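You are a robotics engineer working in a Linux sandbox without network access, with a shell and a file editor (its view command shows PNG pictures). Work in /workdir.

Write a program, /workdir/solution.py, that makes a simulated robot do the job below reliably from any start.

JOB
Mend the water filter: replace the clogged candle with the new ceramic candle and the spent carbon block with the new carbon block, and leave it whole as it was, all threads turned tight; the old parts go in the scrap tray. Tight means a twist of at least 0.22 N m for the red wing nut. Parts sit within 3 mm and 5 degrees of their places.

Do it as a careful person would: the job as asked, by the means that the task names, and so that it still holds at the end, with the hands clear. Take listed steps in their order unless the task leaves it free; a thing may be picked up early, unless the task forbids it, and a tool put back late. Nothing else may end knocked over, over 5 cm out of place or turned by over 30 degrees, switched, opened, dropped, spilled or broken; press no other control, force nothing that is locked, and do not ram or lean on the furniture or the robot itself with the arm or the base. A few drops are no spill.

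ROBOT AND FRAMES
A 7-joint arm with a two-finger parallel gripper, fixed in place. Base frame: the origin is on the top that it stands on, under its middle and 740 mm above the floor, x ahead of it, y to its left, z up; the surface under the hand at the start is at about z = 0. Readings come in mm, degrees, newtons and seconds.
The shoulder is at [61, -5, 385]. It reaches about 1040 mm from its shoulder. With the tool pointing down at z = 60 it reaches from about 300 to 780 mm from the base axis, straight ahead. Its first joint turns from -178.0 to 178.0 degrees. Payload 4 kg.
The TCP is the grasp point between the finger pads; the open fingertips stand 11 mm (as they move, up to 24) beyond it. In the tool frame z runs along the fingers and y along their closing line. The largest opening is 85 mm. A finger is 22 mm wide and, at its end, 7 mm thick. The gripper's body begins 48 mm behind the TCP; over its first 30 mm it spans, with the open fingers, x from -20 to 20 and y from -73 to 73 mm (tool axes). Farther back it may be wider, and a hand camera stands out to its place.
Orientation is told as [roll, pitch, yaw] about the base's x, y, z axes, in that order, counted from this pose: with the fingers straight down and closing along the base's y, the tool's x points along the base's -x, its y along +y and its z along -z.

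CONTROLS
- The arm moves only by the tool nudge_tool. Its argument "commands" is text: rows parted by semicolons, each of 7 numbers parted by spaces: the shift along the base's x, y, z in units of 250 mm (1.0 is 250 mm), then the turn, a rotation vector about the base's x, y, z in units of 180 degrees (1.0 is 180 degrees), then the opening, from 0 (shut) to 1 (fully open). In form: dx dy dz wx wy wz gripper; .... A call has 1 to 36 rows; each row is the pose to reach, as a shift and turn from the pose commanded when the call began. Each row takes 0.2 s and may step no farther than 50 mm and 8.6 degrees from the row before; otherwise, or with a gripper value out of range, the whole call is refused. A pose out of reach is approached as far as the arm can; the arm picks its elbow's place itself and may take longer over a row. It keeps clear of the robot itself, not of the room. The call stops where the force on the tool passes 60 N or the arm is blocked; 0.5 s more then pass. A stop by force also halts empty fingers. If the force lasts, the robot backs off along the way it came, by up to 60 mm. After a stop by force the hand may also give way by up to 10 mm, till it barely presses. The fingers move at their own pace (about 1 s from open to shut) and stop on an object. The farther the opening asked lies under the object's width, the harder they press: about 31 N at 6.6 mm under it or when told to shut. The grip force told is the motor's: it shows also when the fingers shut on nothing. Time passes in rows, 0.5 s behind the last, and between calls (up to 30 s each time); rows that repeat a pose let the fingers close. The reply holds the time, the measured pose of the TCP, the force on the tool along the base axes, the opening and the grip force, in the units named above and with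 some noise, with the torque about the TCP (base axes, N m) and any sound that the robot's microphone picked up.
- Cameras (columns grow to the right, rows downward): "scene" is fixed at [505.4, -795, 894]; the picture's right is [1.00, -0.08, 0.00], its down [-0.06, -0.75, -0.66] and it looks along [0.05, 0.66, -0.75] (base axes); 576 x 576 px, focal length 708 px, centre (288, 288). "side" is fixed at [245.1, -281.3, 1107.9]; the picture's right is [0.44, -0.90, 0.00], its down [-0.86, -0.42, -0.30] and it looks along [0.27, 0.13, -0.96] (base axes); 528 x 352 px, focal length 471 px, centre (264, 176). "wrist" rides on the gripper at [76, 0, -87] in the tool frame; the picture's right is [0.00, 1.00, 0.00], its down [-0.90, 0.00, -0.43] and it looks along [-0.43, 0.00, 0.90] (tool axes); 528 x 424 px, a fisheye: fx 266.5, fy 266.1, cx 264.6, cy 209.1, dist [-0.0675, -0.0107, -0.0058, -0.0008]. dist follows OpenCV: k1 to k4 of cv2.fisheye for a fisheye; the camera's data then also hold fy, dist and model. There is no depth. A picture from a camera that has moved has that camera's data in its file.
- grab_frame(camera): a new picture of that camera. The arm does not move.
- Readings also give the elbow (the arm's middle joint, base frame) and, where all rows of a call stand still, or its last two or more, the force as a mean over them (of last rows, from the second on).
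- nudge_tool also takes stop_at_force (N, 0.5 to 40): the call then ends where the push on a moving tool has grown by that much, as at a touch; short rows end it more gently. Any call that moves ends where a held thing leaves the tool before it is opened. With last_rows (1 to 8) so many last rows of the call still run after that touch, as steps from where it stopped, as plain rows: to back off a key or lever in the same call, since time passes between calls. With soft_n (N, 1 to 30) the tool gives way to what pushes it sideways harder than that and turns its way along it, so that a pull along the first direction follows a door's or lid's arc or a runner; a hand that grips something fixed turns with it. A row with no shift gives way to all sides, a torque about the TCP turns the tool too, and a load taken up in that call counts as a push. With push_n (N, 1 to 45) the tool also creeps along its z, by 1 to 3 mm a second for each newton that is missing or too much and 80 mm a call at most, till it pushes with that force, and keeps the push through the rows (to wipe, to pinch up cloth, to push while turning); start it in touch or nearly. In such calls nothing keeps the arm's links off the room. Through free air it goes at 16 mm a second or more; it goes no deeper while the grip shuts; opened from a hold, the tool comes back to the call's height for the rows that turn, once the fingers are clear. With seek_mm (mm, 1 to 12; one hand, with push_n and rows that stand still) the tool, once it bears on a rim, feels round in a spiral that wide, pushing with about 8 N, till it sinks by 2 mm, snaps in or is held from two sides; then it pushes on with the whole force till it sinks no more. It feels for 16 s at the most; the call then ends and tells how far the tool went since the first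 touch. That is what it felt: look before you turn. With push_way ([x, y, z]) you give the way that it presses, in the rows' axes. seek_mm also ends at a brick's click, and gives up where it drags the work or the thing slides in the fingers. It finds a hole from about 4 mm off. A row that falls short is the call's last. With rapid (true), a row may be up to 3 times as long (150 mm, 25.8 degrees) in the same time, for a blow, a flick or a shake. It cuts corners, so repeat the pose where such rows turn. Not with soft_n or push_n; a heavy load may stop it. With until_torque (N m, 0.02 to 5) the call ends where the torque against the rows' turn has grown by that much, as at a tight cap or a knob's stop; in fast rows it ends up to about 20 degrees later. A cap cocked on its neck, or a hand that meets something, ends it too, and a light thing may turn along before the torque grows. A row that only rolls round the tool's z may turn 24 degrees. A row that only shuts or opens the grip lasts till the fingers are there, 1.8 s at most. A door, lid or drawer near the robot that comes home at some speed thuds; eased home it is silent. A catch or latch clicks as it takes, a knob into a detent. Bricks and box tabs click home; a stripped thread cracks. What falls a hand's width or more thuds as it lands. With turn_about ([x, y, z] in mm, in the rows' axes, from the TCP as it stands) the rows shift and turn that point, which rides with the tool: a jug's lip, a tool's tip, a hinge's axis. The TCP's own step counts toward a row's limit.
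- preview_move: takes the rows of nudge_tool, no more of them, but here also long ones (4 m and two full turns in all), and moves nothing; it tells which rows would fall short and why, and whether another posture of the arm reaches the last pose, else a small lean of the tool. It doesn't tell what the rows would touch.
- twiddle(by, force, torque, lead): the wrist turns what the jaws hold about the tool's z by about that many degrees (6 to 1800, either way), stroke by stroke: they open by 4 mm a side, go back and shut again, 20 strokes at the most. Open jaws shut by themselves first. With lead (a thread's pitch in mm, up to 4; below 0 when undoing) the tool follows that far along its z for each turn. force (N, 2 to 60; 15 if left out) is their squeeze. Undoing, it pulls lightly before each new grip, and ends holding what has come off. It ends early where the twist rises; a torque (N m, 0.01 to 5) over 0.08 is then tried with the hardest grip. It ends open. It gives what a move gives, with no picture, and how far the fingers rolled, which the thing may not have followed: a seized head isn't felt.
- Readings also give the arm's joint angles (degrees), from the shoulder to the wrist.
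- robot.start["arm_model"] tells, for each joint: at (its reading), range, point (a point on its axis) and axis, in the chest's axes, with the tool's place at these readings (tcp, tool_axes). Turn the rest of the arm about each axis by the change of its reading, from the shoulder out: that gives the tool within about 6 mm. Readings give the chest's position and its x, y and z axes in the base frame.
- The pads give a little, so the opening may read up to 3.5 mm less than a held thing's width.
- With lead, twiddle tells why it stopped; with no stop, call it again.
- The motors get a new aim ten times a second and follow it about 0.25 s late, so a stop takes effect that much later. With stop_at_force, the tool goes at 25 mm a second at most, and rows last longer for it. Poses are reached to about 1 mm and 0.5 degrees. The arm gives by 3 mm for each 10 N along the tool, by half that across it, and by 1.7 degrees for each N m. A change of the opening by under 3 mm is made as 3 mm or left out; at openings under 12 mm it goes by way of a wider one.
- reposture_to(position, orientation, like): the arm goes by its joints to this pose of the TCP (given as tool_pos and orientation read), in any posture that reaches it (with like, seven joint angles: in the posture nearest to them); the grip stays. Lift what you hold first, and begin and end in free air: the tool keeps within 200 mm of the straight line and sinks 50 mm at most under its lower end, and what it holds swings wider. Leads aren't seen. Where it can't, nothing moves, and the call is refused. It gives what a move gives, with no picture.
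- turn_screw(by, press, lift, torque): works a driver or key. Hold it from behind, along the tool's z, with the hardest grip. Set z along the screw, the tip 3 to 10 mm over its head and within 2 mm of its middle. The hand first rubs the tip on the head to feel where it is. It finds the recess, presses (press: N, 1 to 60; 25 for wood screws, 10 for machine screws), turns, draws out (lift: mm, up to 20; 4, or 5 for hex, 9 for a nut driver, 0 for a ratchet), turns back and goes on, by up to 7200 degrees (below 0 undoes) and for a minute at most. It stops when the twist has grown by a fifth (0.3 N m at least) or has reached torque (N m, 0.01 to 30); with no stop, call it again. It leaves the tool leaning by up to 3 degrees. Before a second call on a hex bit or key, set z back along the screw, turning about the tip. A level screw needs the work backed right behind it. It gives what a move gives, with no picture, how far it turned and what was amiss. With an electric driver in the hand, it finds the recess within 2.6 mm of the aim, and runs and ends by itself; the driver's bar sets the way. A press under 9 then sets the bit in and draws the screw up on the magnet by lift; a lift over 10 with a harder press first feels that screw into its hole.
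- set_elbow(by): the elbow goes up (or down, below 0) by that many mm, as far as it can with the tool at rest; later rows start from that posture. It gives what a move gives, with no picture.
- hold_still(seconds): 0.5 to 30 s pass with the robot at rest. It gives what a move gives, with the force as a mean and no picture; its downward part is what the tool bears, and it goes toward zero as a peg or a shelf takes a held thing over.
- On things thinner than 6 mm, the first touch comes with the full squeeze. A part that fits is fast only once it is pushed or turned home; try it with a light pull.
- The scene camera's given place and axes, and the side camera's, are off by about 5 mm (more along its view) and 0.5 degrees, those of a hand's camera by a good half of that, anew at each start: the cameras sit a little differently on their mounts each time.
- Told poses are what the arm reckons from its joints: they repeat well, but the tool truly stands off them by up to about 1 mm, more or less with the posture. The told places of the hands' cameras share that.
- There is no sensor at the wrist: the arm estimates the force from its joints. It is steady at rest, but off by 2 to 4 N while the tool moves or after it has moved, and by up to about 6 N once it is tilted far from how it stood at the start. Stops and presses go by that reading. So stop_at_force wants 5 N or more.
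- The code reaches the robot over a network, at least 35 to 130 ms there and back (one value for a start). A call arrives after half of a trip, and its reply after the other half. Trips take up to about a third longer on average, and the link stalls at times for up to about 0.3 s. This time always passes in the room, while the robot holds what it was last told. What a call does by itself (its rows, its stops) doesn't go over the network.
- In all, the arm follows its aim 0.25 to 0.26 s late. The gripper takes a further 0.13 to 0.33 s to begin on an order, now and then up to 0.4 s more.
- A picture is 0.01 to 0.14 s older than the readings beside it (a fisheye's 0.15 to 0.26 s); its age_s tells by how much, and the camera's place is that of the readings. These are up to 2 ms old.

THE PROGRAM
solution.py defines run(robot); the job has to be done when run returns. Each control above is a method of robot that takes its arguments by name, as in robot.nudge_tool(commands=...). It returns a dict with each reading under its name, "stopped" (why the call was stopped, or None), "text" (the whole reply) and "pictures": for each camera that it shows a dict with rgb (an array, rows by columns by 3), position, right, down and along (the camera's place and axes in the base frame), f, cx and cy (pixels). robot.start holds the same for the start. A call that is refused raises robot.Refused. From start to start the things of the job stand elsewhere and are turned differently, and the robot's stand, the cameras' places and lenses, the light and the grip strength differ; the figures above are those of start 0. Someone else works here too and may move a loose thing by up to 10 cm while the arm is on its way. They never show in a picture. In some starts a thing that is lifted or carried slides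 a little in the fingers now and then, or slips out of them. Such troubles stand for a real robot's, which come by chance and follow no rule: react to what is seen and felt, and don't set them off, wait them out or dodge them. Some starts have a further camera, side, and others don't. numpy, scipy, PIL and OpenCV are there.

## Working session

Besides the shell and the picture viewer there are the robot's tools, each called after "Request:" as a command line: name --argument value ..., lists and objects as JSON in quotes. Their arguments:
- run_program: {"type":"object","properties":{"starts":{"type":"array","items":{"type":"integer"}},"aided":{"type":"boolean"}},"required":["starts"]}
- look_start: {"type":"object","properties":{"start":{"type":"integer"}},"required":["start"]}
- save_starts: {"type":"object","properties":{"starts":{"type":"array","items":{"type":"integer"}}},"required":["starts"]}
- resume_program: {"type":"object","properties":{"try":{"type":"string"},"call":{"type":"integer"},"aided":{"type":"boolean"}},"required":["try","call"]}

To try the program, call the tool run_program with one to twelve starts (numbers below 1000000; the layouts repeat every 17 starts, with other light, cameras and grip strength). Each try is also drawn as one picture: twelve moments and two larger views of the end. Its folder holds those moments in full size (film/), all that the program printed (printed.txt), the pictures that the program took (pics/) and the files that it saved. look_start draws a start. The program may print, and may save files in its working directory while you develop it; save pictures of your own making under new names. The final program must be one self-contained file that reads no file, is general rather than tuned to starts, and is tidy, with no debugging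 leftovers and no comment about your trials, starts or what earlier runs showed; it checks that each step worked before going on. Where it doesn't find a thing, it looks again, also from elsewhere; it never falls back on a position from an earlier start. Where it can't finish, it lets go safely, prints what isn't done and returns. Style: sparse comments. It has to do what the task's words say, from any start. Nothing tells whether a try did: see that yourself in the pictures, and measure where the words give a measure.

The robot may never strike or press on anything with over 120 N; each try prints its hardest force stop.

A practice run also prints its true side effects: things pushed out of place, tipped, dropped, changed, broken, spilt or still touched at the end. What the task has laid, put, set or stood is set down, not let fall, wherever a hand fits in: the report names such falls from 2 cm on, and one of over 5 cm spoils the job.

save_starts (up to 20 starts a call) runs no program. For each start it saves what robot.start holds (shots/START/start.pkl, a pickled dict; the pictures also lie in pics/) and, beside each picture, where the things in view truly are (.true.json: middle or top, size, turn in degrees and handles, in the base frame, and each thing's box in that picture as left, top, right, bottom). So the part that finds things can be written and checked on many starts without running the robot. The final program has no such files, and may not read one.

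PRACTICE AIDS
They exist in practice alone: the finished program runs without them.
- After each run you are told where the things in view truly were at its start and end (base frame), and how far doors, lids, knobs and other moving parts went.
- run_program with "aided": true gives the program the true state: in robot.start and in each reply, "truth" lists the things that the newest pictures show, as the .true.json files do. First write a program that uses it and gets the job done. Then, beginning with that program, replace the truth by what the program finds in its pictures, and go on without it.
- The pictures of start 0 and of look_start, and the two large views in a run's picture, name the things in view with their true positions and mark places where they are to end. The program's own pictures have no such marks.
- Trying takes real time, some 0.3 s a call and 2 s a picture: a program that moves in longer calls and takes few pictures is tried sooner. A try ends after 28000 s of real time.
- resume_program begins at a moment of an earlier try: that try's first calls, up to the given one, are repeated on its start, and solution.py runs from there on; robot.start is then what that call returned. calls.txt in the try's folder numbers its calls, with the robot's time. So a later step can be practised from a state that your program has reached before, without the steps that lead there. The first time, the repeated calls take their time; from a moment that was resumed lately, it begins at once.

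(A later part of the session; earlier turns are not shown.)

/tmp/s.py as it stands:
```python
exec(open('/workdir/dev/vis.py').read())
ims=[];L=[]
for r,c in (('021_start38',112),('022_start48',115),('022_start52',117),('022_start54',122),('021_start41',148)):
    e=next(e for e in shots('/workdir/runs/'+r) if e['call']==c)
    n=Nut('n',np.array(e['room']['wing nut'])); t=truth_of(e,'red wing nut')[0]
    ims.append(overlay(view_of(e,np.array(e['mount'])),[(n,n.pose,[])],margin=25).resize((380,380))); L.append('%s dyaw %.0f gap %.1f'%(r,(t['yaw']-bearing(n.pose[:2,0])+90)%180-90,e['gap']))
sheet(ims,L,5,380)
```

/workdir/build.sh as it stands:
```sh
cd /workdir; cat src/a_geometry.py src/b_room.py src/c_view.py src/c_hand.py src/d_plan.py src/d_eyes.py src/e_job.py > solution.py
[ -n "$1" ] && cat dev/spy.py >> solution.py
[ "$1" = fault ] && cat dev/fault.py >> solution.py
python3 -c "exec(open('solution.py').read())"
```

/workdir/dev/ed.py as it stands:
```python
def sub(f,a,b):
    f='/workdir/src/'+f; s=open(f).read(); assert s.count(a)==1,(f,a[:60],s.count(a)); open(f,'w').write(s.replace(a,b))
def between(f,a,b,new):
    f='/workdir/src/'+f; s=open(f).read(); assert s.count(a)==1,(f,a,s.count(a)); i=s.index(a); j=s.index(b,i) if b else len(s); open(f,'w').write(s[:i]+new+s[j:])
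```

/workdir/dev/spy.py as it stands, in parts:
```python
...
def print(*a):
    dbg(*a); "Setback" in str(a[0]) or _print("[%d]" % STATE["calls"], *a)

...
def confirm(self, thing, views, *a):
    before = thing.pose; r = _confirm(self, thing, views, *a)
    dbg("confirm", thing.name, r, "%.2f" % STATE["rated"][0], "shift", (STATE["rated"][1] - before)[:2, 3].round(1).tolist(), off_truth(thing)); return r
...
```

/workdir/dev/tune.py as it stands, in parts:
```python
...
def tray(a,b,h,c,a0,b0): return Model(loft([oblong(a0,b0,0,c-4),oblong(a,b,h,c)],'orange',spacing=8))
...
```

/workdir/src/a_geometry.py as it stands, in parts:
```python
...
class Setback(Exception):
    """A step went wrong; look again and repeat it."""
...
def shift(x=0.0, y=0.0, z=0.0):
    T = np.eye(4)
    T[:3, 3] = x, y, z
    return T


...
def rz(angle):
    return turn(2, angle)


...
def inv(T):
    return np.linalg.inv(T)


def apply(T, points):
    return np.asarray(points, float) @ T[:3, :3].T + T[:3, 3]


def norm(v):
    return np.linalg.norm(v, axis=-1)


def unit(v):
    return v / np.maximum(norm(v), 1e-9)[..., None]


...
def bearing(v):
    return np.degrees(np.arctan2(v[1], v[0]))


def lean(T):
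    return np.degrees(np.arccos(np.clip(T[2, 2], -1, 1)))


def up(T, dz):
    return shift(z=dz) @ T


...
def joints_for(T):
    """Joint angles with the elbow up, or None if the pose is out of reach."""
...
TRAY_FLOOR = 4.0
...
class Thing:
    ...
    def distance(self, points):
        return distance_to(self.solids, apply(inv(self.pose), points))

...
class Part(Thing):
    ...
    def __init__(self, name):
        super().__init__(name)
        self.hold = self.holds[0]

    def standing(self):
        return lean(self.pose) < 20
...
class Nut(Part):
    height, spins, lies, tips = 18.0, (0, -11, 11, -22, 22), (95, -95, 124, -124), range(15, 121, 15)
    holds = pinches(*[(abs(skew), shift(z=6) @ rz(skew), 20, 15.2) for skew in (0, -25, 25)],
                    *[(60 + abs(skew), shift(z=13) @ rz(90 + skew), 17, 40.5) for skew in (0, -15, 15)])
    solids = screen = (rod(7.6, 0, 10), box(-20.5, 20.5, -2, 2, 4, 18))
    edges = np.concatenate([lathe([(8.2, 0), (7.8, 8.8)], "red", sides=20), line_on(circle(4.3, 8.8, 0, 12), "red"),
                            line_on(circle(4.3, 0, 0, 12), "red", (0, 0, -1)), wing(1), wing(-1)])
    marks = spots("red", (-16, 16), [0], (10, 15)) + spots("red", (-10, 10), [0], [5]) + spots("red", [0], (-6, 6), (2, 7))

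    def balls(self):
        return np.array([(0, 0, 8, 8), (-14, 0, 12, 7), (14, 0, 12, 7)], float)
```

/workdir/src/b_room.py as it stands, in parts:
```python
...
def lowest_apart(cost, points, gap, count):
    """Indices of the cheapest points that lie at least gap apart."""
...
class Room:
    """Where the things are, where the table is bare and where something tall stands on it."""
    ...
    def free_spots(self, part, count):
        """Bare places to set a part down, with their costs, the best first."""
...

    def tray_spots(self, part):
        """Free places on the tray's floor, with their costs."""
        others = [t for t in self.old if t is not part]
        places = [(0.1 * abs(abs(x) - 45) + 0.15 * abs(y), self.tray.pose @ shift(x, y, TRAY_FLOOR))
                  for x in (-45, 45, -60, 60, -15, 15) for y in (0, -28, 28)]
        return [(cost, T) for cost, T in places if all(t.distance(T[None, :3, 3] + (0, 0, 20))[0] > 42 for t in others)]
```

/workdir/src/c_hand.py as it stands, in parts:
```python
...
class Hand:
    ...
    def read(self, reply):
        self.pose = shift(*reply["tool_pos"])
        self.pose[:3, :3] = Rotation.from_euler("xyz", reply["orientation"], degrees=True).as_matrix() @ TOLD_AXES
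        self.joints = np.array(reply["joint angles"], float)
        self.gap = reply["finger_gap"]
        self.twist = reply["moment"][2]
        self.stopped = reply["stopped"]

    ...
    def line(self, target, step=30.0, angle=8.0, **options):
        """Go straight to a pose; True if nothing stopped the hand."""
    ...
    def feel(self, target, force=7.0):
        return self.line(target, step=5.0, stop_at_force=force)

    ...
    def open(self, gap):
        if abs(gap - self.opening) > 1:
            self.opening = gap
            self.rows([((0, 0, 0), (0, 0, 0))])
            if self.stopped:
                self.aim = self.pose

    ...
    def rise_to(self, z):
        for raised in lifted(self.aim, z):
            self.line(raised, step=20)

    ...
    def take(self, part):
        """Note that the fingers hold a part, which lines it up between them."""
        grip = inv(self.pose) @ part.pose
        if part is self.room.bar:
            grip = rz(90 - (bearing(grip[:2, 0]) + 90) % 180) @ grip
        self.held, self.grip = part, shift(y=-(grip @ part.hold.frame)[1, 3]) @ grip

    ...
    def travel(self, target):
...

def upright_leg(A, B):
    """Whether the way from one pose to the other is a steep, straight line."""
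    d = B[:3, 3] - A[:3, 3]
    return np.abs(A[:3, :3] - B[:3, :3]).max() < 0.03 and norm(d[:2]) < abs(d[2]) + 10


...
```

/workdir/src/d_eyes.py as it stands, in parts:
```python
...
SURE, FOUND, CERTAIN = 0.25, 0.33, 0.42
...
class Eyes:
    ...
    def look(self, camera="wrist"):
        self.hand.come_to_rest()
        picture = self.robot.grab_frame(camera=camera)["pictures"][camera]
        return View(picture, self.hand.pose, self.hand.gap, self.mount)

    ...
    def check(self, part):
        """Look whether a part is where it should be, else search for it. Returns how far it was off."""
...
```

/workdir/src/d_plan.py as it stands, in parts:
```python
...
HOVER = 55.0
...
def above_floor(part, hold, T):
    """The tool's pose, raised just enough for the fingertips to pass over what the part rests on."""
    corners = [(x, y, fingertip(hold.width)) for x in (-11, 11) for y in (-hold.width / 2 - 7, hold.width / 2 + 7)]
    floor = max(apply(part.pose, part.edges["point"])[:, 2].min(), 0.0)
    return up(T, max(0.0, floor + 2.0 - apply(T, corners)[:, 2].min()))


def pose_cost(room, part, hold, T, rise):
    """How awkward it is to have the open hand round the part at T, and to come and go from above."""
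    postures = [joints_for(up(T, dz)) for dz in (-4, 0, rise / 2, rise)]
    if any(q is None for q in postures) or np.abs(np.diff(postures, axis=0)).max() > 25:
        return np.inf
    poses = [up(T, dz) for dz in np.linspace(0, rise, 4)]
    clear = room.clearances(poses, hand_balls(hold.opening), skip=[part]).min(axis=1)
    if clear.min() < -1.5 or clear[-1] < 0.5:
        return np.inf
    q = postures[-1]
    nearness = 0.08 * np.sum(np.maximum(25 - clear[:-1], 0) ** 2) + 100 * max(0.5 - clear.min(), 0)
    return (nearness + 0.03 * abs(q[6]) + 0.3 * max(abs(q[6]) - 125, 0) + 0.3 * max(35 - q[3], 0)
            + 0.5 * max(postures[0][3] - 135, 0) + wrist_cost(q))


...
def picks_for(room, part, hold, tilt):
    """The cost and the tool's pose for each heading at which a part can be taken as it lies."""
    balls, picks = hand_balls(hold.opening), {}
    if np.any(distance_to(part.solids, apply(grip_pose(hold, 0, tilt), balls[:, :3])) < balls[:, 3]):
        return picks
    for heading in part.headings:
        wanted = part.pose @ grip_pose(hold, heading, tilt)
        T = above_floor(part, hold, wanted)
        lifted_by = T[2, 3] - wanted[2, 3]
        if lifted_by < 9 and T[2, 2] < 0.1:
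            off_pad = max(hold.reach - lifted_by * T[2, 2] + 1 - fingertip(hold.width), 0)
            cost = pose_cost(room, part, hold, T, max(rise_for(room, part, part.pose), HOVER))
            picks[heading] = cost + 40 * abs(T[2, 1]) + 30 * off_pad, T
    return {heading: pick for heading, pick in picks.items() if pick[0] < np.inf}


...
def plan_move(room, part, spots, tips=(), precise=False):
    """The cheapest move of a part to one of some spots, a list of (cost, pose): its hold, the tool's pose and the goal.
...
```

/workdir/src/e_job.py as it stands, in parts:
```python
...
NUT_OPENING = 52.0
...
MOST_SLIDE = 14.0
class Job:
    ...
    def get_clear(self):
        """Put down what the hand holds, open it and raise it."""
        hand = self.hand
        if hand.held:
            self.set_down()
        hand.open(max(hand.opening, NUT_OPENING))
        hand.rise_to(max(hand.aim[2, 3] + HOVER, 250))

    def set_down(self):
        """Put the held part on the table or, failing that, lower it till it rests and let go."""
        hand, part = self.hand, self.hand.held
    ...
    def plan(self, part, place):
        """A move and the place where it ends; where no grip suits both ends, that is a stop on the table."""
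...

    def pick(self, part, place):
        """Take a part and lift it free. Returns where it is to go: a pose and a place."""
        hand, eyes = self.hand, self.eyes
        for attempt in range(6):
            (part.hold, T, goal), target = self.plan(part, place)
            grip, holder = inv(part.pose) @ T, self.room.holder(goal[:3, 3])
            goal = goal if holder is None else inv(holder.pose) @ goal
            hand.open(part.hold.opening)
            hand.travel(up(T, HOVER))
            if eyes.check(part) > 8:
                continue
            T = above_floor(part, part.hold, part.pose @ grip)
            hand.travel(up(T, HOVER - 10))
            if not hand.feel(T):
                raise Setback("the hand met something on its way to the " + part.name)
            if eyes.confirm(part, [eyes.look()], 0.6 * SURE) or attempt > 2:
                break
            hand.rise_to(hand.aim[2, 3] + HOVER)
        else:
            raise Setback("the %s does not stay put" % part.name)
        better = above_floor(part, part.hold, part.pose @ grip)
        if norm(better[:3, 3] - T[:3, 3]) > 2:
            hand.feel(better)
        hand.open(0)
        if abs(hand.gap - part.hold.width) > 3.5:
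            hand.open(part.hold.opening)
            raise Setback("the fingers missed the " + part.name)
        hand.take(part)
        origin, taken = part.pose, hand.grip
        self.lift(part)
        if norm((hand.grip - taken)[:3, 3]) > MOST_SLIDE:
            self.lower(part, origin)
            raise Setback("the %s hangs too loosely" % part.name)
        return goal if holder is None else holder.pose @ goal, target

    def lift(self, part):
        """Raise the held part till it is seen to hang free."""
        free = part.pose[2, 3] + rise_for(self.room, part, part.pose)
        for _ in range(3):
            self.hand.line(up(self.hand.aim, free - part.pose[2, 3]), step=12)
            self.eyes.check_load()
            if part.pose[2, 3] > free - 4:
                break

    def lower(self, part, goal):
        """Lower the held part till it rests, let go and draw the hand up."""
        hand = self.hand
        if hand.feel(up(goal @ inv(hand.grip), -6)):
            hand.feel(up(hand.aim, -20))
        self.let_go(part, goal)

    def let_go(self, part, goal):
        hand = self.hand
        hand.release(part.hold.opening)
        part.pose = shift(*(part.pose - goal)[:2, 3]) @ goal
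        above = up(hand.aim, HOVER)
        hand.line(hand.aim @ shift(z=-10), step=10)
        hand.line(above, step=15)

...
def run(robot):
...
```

```bash
cd /workdir && awk '$1>=243 && $1<=247' runs/029_start140/calls.log | cut -c1-400; awk '$1>=293 && $1<=296' runs/029_start140/calls.log | cut -c1-400; grep -n "plan\|Setback" runs/029_start140/debug.txt | cut -c1-200 | sed -n 1,70p; echo; grep -n "plan\|Setback\|INJECT\|LANDED" runs/029_start135/debug.txt | cut -c1-200 | sed -n 22,50p; cat dev/replay.py | head -40; sed -n 1,30p dev/t_mv.py
```

```text
244 nudge 585.1 [170.3,8.9,89.5] [-46.5,14.0,-144.6] [2.4,-0.4,3.9] [0.02,-0.53,0.05] 68.4 0.2 j=[-47, 59, -1, 135, -27, 35, 117] 
245 nudge 586.6 [172.4,8.9,78.4] [-46.1,14.3,-144.4] [0.3,-2.6,2.0] [0.29,-0.51,-0.37] 69.5 0.1 j=[-47, 61, -2, 134, -28, 33, 117] stopped in row 5: the force on the tool changed by as much as was asked; the commanded pose now lies on the row's line, as far along as the tool got
246 nudge 589.1 [171.5,8.5,249.9] [-46.0,14.2,-144.4] [0.1,-1.2,-0.6] [0.42,-0.34,-0.35] 67.6 0.1 j=[-43, 27, 4, 136, -19, 64, 104] 
247 repos 600.7 [197.9,99.9,330.2] [0.1,0.2,114.2] [-0.7,-1.7,0.0] [0.48,-0.15,-0.09] 67.6 0.1 j=[32, -14, -3, 133, -1, 61, -100] 
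294 nudge 763.2 [169.7,12.7,88.9] [-46.7,14.0,-142.2] [1.2,-1.5,3.6] [-0.03,-0.73,0.03] 68.4 1.0 j=[-45, 59, -1, 135, -26, 35, 116] 
295 nudge 764.7 [170.3,13.1,80.2] [-46.4,14.2,-142.2] [-0.3,-1.5,2.7] [0.2,-0.66,-0.36] 69.5 0.4 j=[-45, 61, -2, 134, -27, 34, 116] stopped in row 4: the force on the tool changed by as much as was asked; the commanded pose now lies on the row's line, as far along as the tool got
296 nudge 767.1 [168.2,13.2,249.9] [-46.6,13.8,-142.1] [-1.1,-0.5,-0.9] [0.4,-0.37,-0.38] 67.6 0.1 j=[-41, 28, 3, 136, -18, 64, 104] 
52: 143  336    plan clamp bar table ((hold0,[485.9, -203.1, 184.5]170,[340.0, 160.0, 0.0]),table)
60: 160  362  Setback: the clamp bar slipped out.
72: 182  409    plan candle's bell table ((hold0,[462.0, -147.6, 136.0],[320.0, -260.0, 0.0]),table)
79: 198  445  Setback: the candle's bell slipped out.
93: 238  565    plan candle's bell table ((hold85,[168.9, 8.3, 43.1]132,[360.0, 200.0, 0.0]),table)
97: 245  587  Setback: the hand met something on its way to the candle's bell.
111: 290  746    plan candle's bell table ((hold85,[167.6, 12.7, 43.1]132,[360.0, 200.0, 0.0]),table)
115: 295  765  Setback: the hand met something on its way to the candle's bell.
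129: 339  923    plan candle's bell table ((hold85,[167.3, 16.9, 43.1]132,[360.0, 200.0, 0.0]),table)
133: 344  941  Setback: the hand met something on its way to the candle's bell.
143: 369 1032    plan candle's bell table ((hold85,[166.7, 19.8, 43.1]132,[360.0, 200.0, 0.0]),table)
147: 376 1053  Setback: the hand met something on its way to the candle's bell.
161: 422 1208    plan candle's bell table ((hold85,[165.8, 22.8, 43.1]132,[360.0, 200.0, 0.0]),table)
165: 427 1226  Setback: the hand met something on its way to the candle's bell.
179: 473 1378    plan candle's bell table ((hold85,[165.2, 25.6, 43.1]132,[360.0, 200.0, 0.0]),table)
183: 478 1396  Setback: the hand met something on its way to the candle's bell.
193: 503 1488    plan candle's bell table ((hold85,[164.9, 27.9, 43.1]132,[360.0, 200.0, 0.0]),table)
197: 509 1509  Setback: the hand met something on its way to the candle's bell.
207: 534 1600    plan candle's bell table ((hold85,[164.1, 30.4, 43.1]132,[360.0, 200.0, 0.0]),table)
211: 540 1619  Setback: the hand met something on its way to the candle's bell.
221: 565 1710    plan candle's bell table ((hold85,[163.9, 32.5, 43.1]132,[360.0, 200.0, 0.0]),table)
225: 571 1730  Setback: the hand met something on its way to the candle's bell.
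235: 598 1823    plan candle's bell table ((hold85,[161.9, 35.1, 43.1]132,[360.0, 200.0, 0.0]),table)
246: 630 1946  Setback: the hand met something on its way to the candle's bell.
256: 655 2038    plan candle's bell table ((hold85,[161.3, 37.5, 43.1]132,[360.0, 200.0, 0.0]),table)
260: 661 2056  Setback: the hand met something on its way to the candle's bell.
264: 662 2058    plan carbon block's bell table ((hold0,[507.1, -252.3, 136.0],[320.0, -260.0, 0.0]),table)
271: 678 2084  Setback: the carbon block's bell slipped out.
281: 702 2137    plan carbon block's bell table ((hold0,[385.3, -294.2, 35.5]111,[320.0, -260.0, 0.0]),table)
294: 730 2194    plan clogged candle tray ((hold0,[462.0, -147.6, 114.0]170,[724.8, -341.4, 4.0]),tray)
310: 756 2232    plan new candle filter ((hold0,[594.4, 39.9, 84.0],[462.0, -147.6, 30.0]),filter)
313: 761 2239    plan new candle filter ((hold0,[596.1, 48.3, 84.0],[462.0, -147.6, 30.0]),filter)
319: 775 2258  Setback: the new candle slipped out.
331: 797 2300    plan spent carbon block tray ((hold0,[507.1, -252.3, 116.0]160,[747.5, -403.6, 4.0]),tray)
338: 812 2331  Setback: the spent carbon block slipped out.
348: 835 2376    plan spent carbon block tray ((hold0,[678.7, -118.5, 26.9]150,[779.4, -435.4, 4.0]),tray)
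363: 863 2427    plan new carbon block filter ((hold0,[378.8, -27.1, 86.0]170,[507.1, -252.3, 30.0]),filter)
370: 878 2452  Setback: the new carbon block slipped out.
380: 905 2519    plan new carbon block filter ((hold0,[437.8, 54.3, 26.9]150,[440.0, 60.0, 0.0]),table)
386: 920 2552  Setback: the new carbon block slipped out.
396: 943 2603    plan new carbon block filter ((hold0,[485.8, 71.9, 26.8]160,[480.0, 60.0, 0.0]),table)
407: 970 2651    plan new carbon block filter ((hold0,[480.1, 59.8, 86.0]170,[507.1, -252.3, 30.0]),filter)
423: 998 2688    plan carbon block's bell filter ((hold0,[319.0, -260.4, 106.0],[507.1, -252.3, 30.0]),filter)
429:1014 2711  Setback: the carbon block's bell slipped out.
441:1047 2782    plan carbon block's bell filter ((hold0,[291.3, -397.5, 29.9]120,[320.0, -260.0, 0.0]),table)
452:1072 2830    plan carbon block's bell filter ((hold0,[318.6, -259.5, 106.0],[507.1, -252.3, 30.0]),filter)

166: 412 1016    plan wing nut table ((hold60,[491.8, 246.7, 26.7]146,[562.2, 336.1, 4.0]30),table)
170: 422 1040  Setback: the fingers missed the wing nut.
178: 439 1086    plan wing nut table ((hold75,[488.6, 244.6, 27.6]135,[560.0, 340.0, 0.0]),table)
182: 448 1106  Setback: the fingers missed the wing nut.
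186: 449 1109    plan clamp bar table ((hold0,[366.9, 359.2, 183.0],[540.0, 380.0, 0.0]),table)
193: 463 1129    INJECT clamp bar row 1/6 height 45 at [402.6, 370.4, 201.6]
194: 463 1129  Setback: the clamp bar slipped out.
196: 467 1132  LANDED clamp bar ([549.0, 266.0, 6.0], 0, [0.0, 12.0]) base [-137.0, -152.0, 6.0]
206: 483 1173    plan candle's bell table ((hold0,[381.7, 304.2, 136.0],[220.0, 360.0, 0.0]),table)
220: 510 1223    plan carbon block's bell table ((hold0,[352.0, 414.2, 136.0],[240.0, 620.0, 0.0]),table)
226: 526 1248    INJECT carbon block's bell row 0/7 height 55 at [347.9, 433.7, 190.6]
227: 526 1248  Setback: the carbon block's bell slipped out.
229: 529 1250  LANDED carbon block's bell ([330.0, 506.0, 48.0], 111, [-11.0, 107.0]) base [151.0, -3.0, 48.0]
237: 546 1284    plan carbon block's bell table ((hold0,[317.6, 540.4, 33.3]146,[240.0, 620.0, 0.0]),table)
250: 574 1333    plan clogged candle tray ((hold0,[381.7, 304.2, 114.0],[472.7, 573.3, 4.0]),tray)
256: 592 1362    INJECT clogged candle row 15/17 height 55 at [472.7, 573.3, 59.0]
257: 592 1362  Setback: the clogged candle slipped out.
259: 597 1368  LANDED clogged candle ([529.0, 637.0, 25.0], 91, [-5.0, 55.0]) base [226.0, -229.0, 25.0]
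269: 612 1403    plan new candle filter ((hold0,[135.6, 293.7, 84.0],[381.7, 304.2, 30.0]),filter)
285: 641 1447    plan spent carbon block tray ((hold0,[352.0, 414.2, 116.0],[500.0, 400.0, 0.0]),table)
291: 658 1477    INJECT spent carbon block row 7/10 height 60 at [483.8, 404.5, 63.1]
292: 658 1477  Setback: the spent carbon block slipped out.
294: 663 1482  LANDED spent carbon block ([497.0, 400.0, 54.0], 0, [0.0, 107.0]) base [6.0, -136.0, 54.0]
302: 678 1517    plan spent carbon block tray ((hold0,[496.7, 400.2, 86.0],[500.0, 400.0, 0.0]),table)
313: 704 1558    plan spent carbon block tray ((hold0,[500.5, 400.8, 86.0],[500.0, 400.0, 0.0]),table)
324: 728 1586    plan spent carbon block tray ((hold0,[499.8, 399.5, 86.0],[500.0, 400.0, 0.0]),table)
331: 747 1611  Setback: the spent carbon block hangs too loosely.
339: 764 1650    plan spent carbon block tray ((hold0,[500.1, 398.9, 86.0],[500.0, 400.0, 0.0]),table)
350: 787 1689    plan spent carbon block tray ((hold0,[500.1, 399.6, 86.0],[500.0, 400.0, 0.0]),table)
"""Load the solution's classes and a run's pictures."""
import sys, json, glob, os, pickle, time
import numpy as np
from PIL import Image
def load(build='/workdir/solution.py'):
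    g = {'__name__': 'sol'}
    exec(compile(open(build).read(), build, 'exec'), g)
    return g
def picture(f):
    d = json.load(open(f.replace('.png', '.json')))
    d = {k: (np.array(v) if isinstance(v, list) else v) for k, v in d.items()}
    d['rgb'] = np.asarray(Image.open(f).convert('RGB'))
    return d
def shots(run):
    files = sorted((f for f in glob.glob(f'{run}/pics/*.png') if not os.path.basename(f).startswith('000_')), key=lambda f: int(os.path.basename(f).split('_')[0]))
    out = [json.loads(l) for l in open(f'{run}/log.jsonl')]
    for e, f in zip(out, files):
        e['file'] = f; assert e['cam'] in f, (e['cam'], f)
    return out[:len(files)]
exec(open('/workdir/dev/t_free.py').read().rsplit("\nif __name__",1)[0])
C=cases(); idx=[int(a) for a in sys.argv[1:]] or range(len(C))
for n in idx:
    if n not in known: continue
    room,part=room_for(C,n); part.pose=known[n]; out=[]
    for step in range(3):
        t0=time.time(); move=plan_move(room,part,room.free_spots(part,8 if part.standing() else 24),part.tips)
        if not move: out.append('NONE %.0fs'%(time.time()-t0)); break
        hold,T,goal=move; E=goal@inv(part.pose)@T
        out.append('hold %d/%d tool %.0f->%.0f ends %.0f r%.0f %.0fs'%(hold.cost,hold.opening,180-lean(T),180-lean(E),lean(goal),norm(goal[:2,3]),time.time()-t0))
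        if lean(goal)<45: break
        part.pose=goal if part.is_round else shift(*goal[:2,3])@rz(bearing(goal[:2,0]))@part.tipped(95)
    print(n,part.name,'lean %.0f'%lean(known[n]),'r%.0f'%norm(known[n][:2,3]),' | '.join(out),flush=True)
```

```bash
cd /workdir && sed -n 1,40p dev/odd.py | cut -c1-200; cat > dev/t_state.py <<'EOF'
"""Load the sources and the room's state at some call of a run."""
import json, sys, time
import numpy as np
for f in ('a_geometry','b_room','c_view','c_hand','d_plan','d_eyes','e_job'):
    exec(open('/workdir/src/%s.py'%f).read())
def room_at(run, call):
    log=[json.loads(l) for l in open('/workdir/runs/%s/log.jsonl'%run)]
    e=[e for e in log if e['call']<=call][-1]
    room=Room()
    for t in [room.base,room.tray]+room.parts:
        if t.name in e['room']: t.pose=np.array(e['room'][t.name])
    return room
def told(part,move):
    if not move: return 'NONE'
    hold,T,goal=move; E=goal@inv(part.pose)@T
    return 'hold %d/%d tool %.0f(y%.2f)->%.0f ends %.0f at %s'%(hold.cost,hold.opening,180-lean(T),T[2,1],180-lean(E),lean(goal),goal[:3,3].round().tolist())
EOF
python3 - <<'EOF'
exec(open('/workdir/dev/t_state.py').read())
room=room_at('029_start135',704)
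part=room.old[1]; c=room.old[0]
print(room.tray.pose[:3,3], bearing(room.tray.pose[:2,0]))
print(apply(inv(room.tray.pose),[c.pose[:3,3],apply(c.pose,[0,0,108])]).round())
print([(apply(inv(room.tray.pose),T[:3,3]).round().tolist(), round(norm(T[:2,3]))) for _,T in room.tray_spots(part)])
print(told(part,plan_move(room,part,room.tray_spots(part))))
EOF
```

```text
"""The odd landings of a fault run."""
import sys; sys.path.insert(0,'/workdir/dev')
from replay import *
from sheet import sheet
exec(''.join(open('/workdir/src/'+f).read() for f in ('a_geometry.py','b_room.py','c_view.py','c_hand.py','d_plan.py','d_eyes.py','e_job.py')))
NAMES = {"wing nut": "red wing nut", "clamp bar": "clamp bar", "candle's bell": "filter bell", "carbon block's bell": "filter bell",
         "clogged candle": "clogged candle", "spent carbon block": "spent carbon block", "new candle": "new ceramic candle", "new carbon block": "new carbon block"}
def view_of(e):
    return View(picture(e['file']),np.array(e['pose']),e['gap'],np.array(e['mount']) if e['cam']=='wrist' else np.eye(4))
def cases(pattern='runs/027_*'):
    out=[]
    for r in sorted(glob.glob('/workdir/'+pattern)):
        S=shots(r); i=0
        while i<len(S):
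            if S[i]['tag'].startswith('round '):
                name=S[i]['tag'][6:]; j=i
                while j<len(S) and S[j]['tag'] in ('round '+name,'odd '+name): j+=1
                rnd=[k for k in range(i,j) if S[k]['tag'][0]=='r']; odd=[k for k in range(i,j) if S[k]['tag'][0]=='o']
                if odd:
                    c=np.array(S[odd[0]]['room'][name]); out.append(dict(run=r,S=S,name=name,round=rnd,odd=odd,pose=c))
                i=j
            else: i+=1
    for c in out:
        part={p.name:p for p in Room().parts}[c['name']]; m=part.middle(c['pose'])
        ts=[t for k in c['odd'] for t in c['S'][k]['truth'] if t['name']==NAMES[c['name']]]
        c['truth']=min(ts,key=lambda t:norm(m-t['centre'])) if ts else None
    return out
if __name__=='__main__':
    for n,c in enumerate(cases()):
        t=c['truth']; B=np.array(c['S'][c['odd'][0]]['room']['filter base']); T=np.array(c['S'][c['odd'][0]]['room']['scrap tray'])
        print(n,c['run'][-3:],c['name'],len(c['round']),len(c['odd']),t and (t['centre'],t['tilt'],t['yaw'],t['foot_top_z']),t and ('base',apply(inv(B),t['centre'])[:2].round().tolist(),'tray',apply(i
[515.2869 615.493    0.    ] 44.732605431067036
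[[-31.   2.  24.]
 [ 77.   8.  24.]]
[]
NONE
```

```bash
cd /workdir && cp -r src src_v5 && python3 - <<'EOF'
exec(open('dev/ed.py').read())
between('b_room.py','    def tray_spots(self, part):','','''    def tray_spots(self, part):
        """Free places on the tray's floor, with their costs, the best first."""
        grid = np.array(list(itertools.product(range(-66, 67, 11), range(-42, 43, 14), [TRAY_FLOOR])))
        points, (x, y, _) = apply(self.tray.pose, grid), np.abs(grid).T
        space = next(t for t in self.old if t is not part).distance(points + (0, 0, 20)) - part.width / 2
        cost = 0.1 * np.abs(x - 44) + 0.15 * y + 1.5 * np.maximum([22 - space, x - 55, y - 28], 0).sum(axis=0)
        cost[space < 6] = np.inf
        return [(cost[i], shift(*points[i])) for i in lowest_apart(cost, points, 21, 24)]
''')
sub('a_geometry.py','''        self.hold = self.holds[0]

''','''        self.hold, self.failed_grips = self.holds[0], []

''')
sub('a_geometry.py','shift(z=13) @ rz(90 + skew), 17, 40.5)','shift(z=10) @ rz(90 + skew), 17, 39.5)')
sub('c_hand.py','''def upright_leg(A, B):''','''def backed(T, distance):
    """The tool drawn upward, square to the fingers' closing line."""
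    return shift(*distance * unit((0, 0, 1) - T[2, 1] * T[:3, 1])) @ T


def upright_leg(A, B):''')
sub('d_plan.py','''    postures = [joints_for(up(T, dz)) for dz in (-4, 0, rise / 2, rise)]
    if any(q is None for q in postures) or np.abs(np.diff(postures, axis=0)).max() > 25:
        return np.inf
    poses = [up(T, dz) for dz in np.linspace(0, rise, 4)]
''','''    postures = [joints_for(up(T, dz)) for dz in (-4, 0, rise / 2, rise)]
    if any(q is None for q in postures) or np.abs(np.diff(postures, axis=0)).max() > 25:
        return np.inf
    poses = [up(T, dz) for dz in np.linspace(0, rise, 4)]
    if abs(T[2, 1]) > 0.05:
        poses += [backed(T, distance) for distance in np.linspace(0, HOVER, 4)[1:]]
        if joints_for(poses[-1]) is None:
            return np.inf
''')
sub('d_plan.py','''            picks[heading] = cost + 40 * abs(T[2, 1]) + 30 * off_pad, T
''','''            failures = sum(np.abs(T - F)[:3, :3].max() < 0.3 and norm((T - F)[:3, 3]) < 25 for F in part.failed_grips)
            picks[heading] = cost + 40 * abs(T[2, 1]) + 150 * off_pad + 80 * failures, T
''')
between('e_job.py','    def pick(self, part, place):','    def lift(self, part):','''    def pick(self, part, place):
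        """Take a part and lift it free. Returns where it is to go: a pose and a place."""
        hand, eyes = self.hand, self.eyes
        for attempt in range(6):
            (part.hold, T, goal), target = self.plan(part, place)
            grip, holder = inv(part.pose) @ T, self.room.holder(goal[:3, 3])
            goal = goal if holder is None else inv(holder.pose) @ goal
            hand.open(part.hold.opening)
            hand.travel(backed(T, HOVER))
            if eyes.check(part) > 8:
                continue
            T = above_floor(part, part.hold, part.pose @ grip)
            hand.travel(backed(T, HOVER - 10))
            if not hand.feel(T):
                part.failed_grips.append(T)
                raise Setback("the hand met something on its way to the " + part.name)
            if eyes.confirm(part, [eyes.look()], 0.6 * SURE) or attempt > 2:
                break
            hand.line(backed(T, HOVER), step=20)
        else:
            raise Setback("the %s does not stay put" % part.name)
        better = above_floor(part, part.hold, part.pose @ grip)
        if norm(better[:3, 3] - T[:3, 3]) > 2:
            hand.feel(better)
        hand.open(0)
        if not -4.5 < hand.gap - part.hold.width < 3.5:
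            part.failed_grips.append(T)
            hand.open(part.hold.opening)
            raise Setback("the fingers missed the " + part.name)
        hand.take(part)
        origin, taken = part.pose, hand.grip
        self.lift(part)
        if norm((hand.grip - taken)[:3, 3]) > MOST_SLIDE:
            self.lower(part, origin)
            raise Setback("the %s hangs too loosely" % part.name)
        return goal if holder is None else holder.pose @ goal, target

''')
sub('e_job.py','''        hand.open(max(hand.opening, NUT_OPENING))
        hand.rise_to(max(hand.aim[2, 3] + HOVER, 250))
''','''        hand.open(max(hand.opening, NUT_OPENING))
        if hand.aim[2, 3] < 200:
            hand.line(backed(hand.aim, 40), step=15)
        hand.rise_to(max(hand.aim[2, 3] + 30, 250))
''')
sub('e_job.py','        above = up(hand.aim, HOVER)\n','        above = backed(hand.aim, HOVER)\n')
EOF
python3 - <<'EOF'
exec(open('/workdir/dev/t_state.py').read())
room=room_at('029_start135',704)
part=room.old[1]
t0=time.time();print(told(part,plan_move(room,part,room.tray_spots(part))),time.time()-t0)
room=room_at('029_start135',173); part=room.nut
for k in range(4):
    t0=time.time();m=plan_move(room,part,room.free_spots(part,24),part.tips);print(told(part,m),time.time()-t0)
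    part.failed_grips.append(m[1])
room=room_at('029_start140',243); part=room.bells[0]
for k in range(4):
    t0=time.time();m=plan_move(room,part,room.free_spots(part,24),part.tips);print(told(part,m),time.time()-t0)
    part.failed_grips.append(m[1])
EOF
```

```text
hold 0/64 tool 0(y0.00)->0 ends 0 at [496.0, 557.0, 4.0] 0.2451462745666504
hold 60/63 tool 14(y0.00)->50 ends 60 at [578.0, 268.0, 7.0] 8.810179471969604
hold 60/63 tool 14(y0.00)->35 ends 75 at [580.0, 269.0, 8.0] 9.335059642791748
hold 60/63 tool 6(y0.00)->55 ends 75 at [578.0, 268.0, 8.0] 8.718760967254639
hold 60/63 tool 14(y0.00)->50 ends 60 at [578.0, 268.0, 7.0] 7.014507055282593
hold 85/68 tool 48(y-0.71)->70 ends 0 at [400.0, 120.0, 0.0] 2.556493043899536
hold 85/68 tool 46(y0.71)->80 ends 0 at [400.0, 120.0, 0.0] 5.034956932067871
hold 95/68 tool 52(y0.71)->60 ends 0 at [400.0, 120.0, 0.0] 5.05609393119812
hold 85/68 tool 48(y-0.71)->70 ends 0 at [400.0, 120.0, 0.0] 4.30974555015564
```

```bash
cd /workdir && sh build.sh dev && echo built
```

```text
built
```

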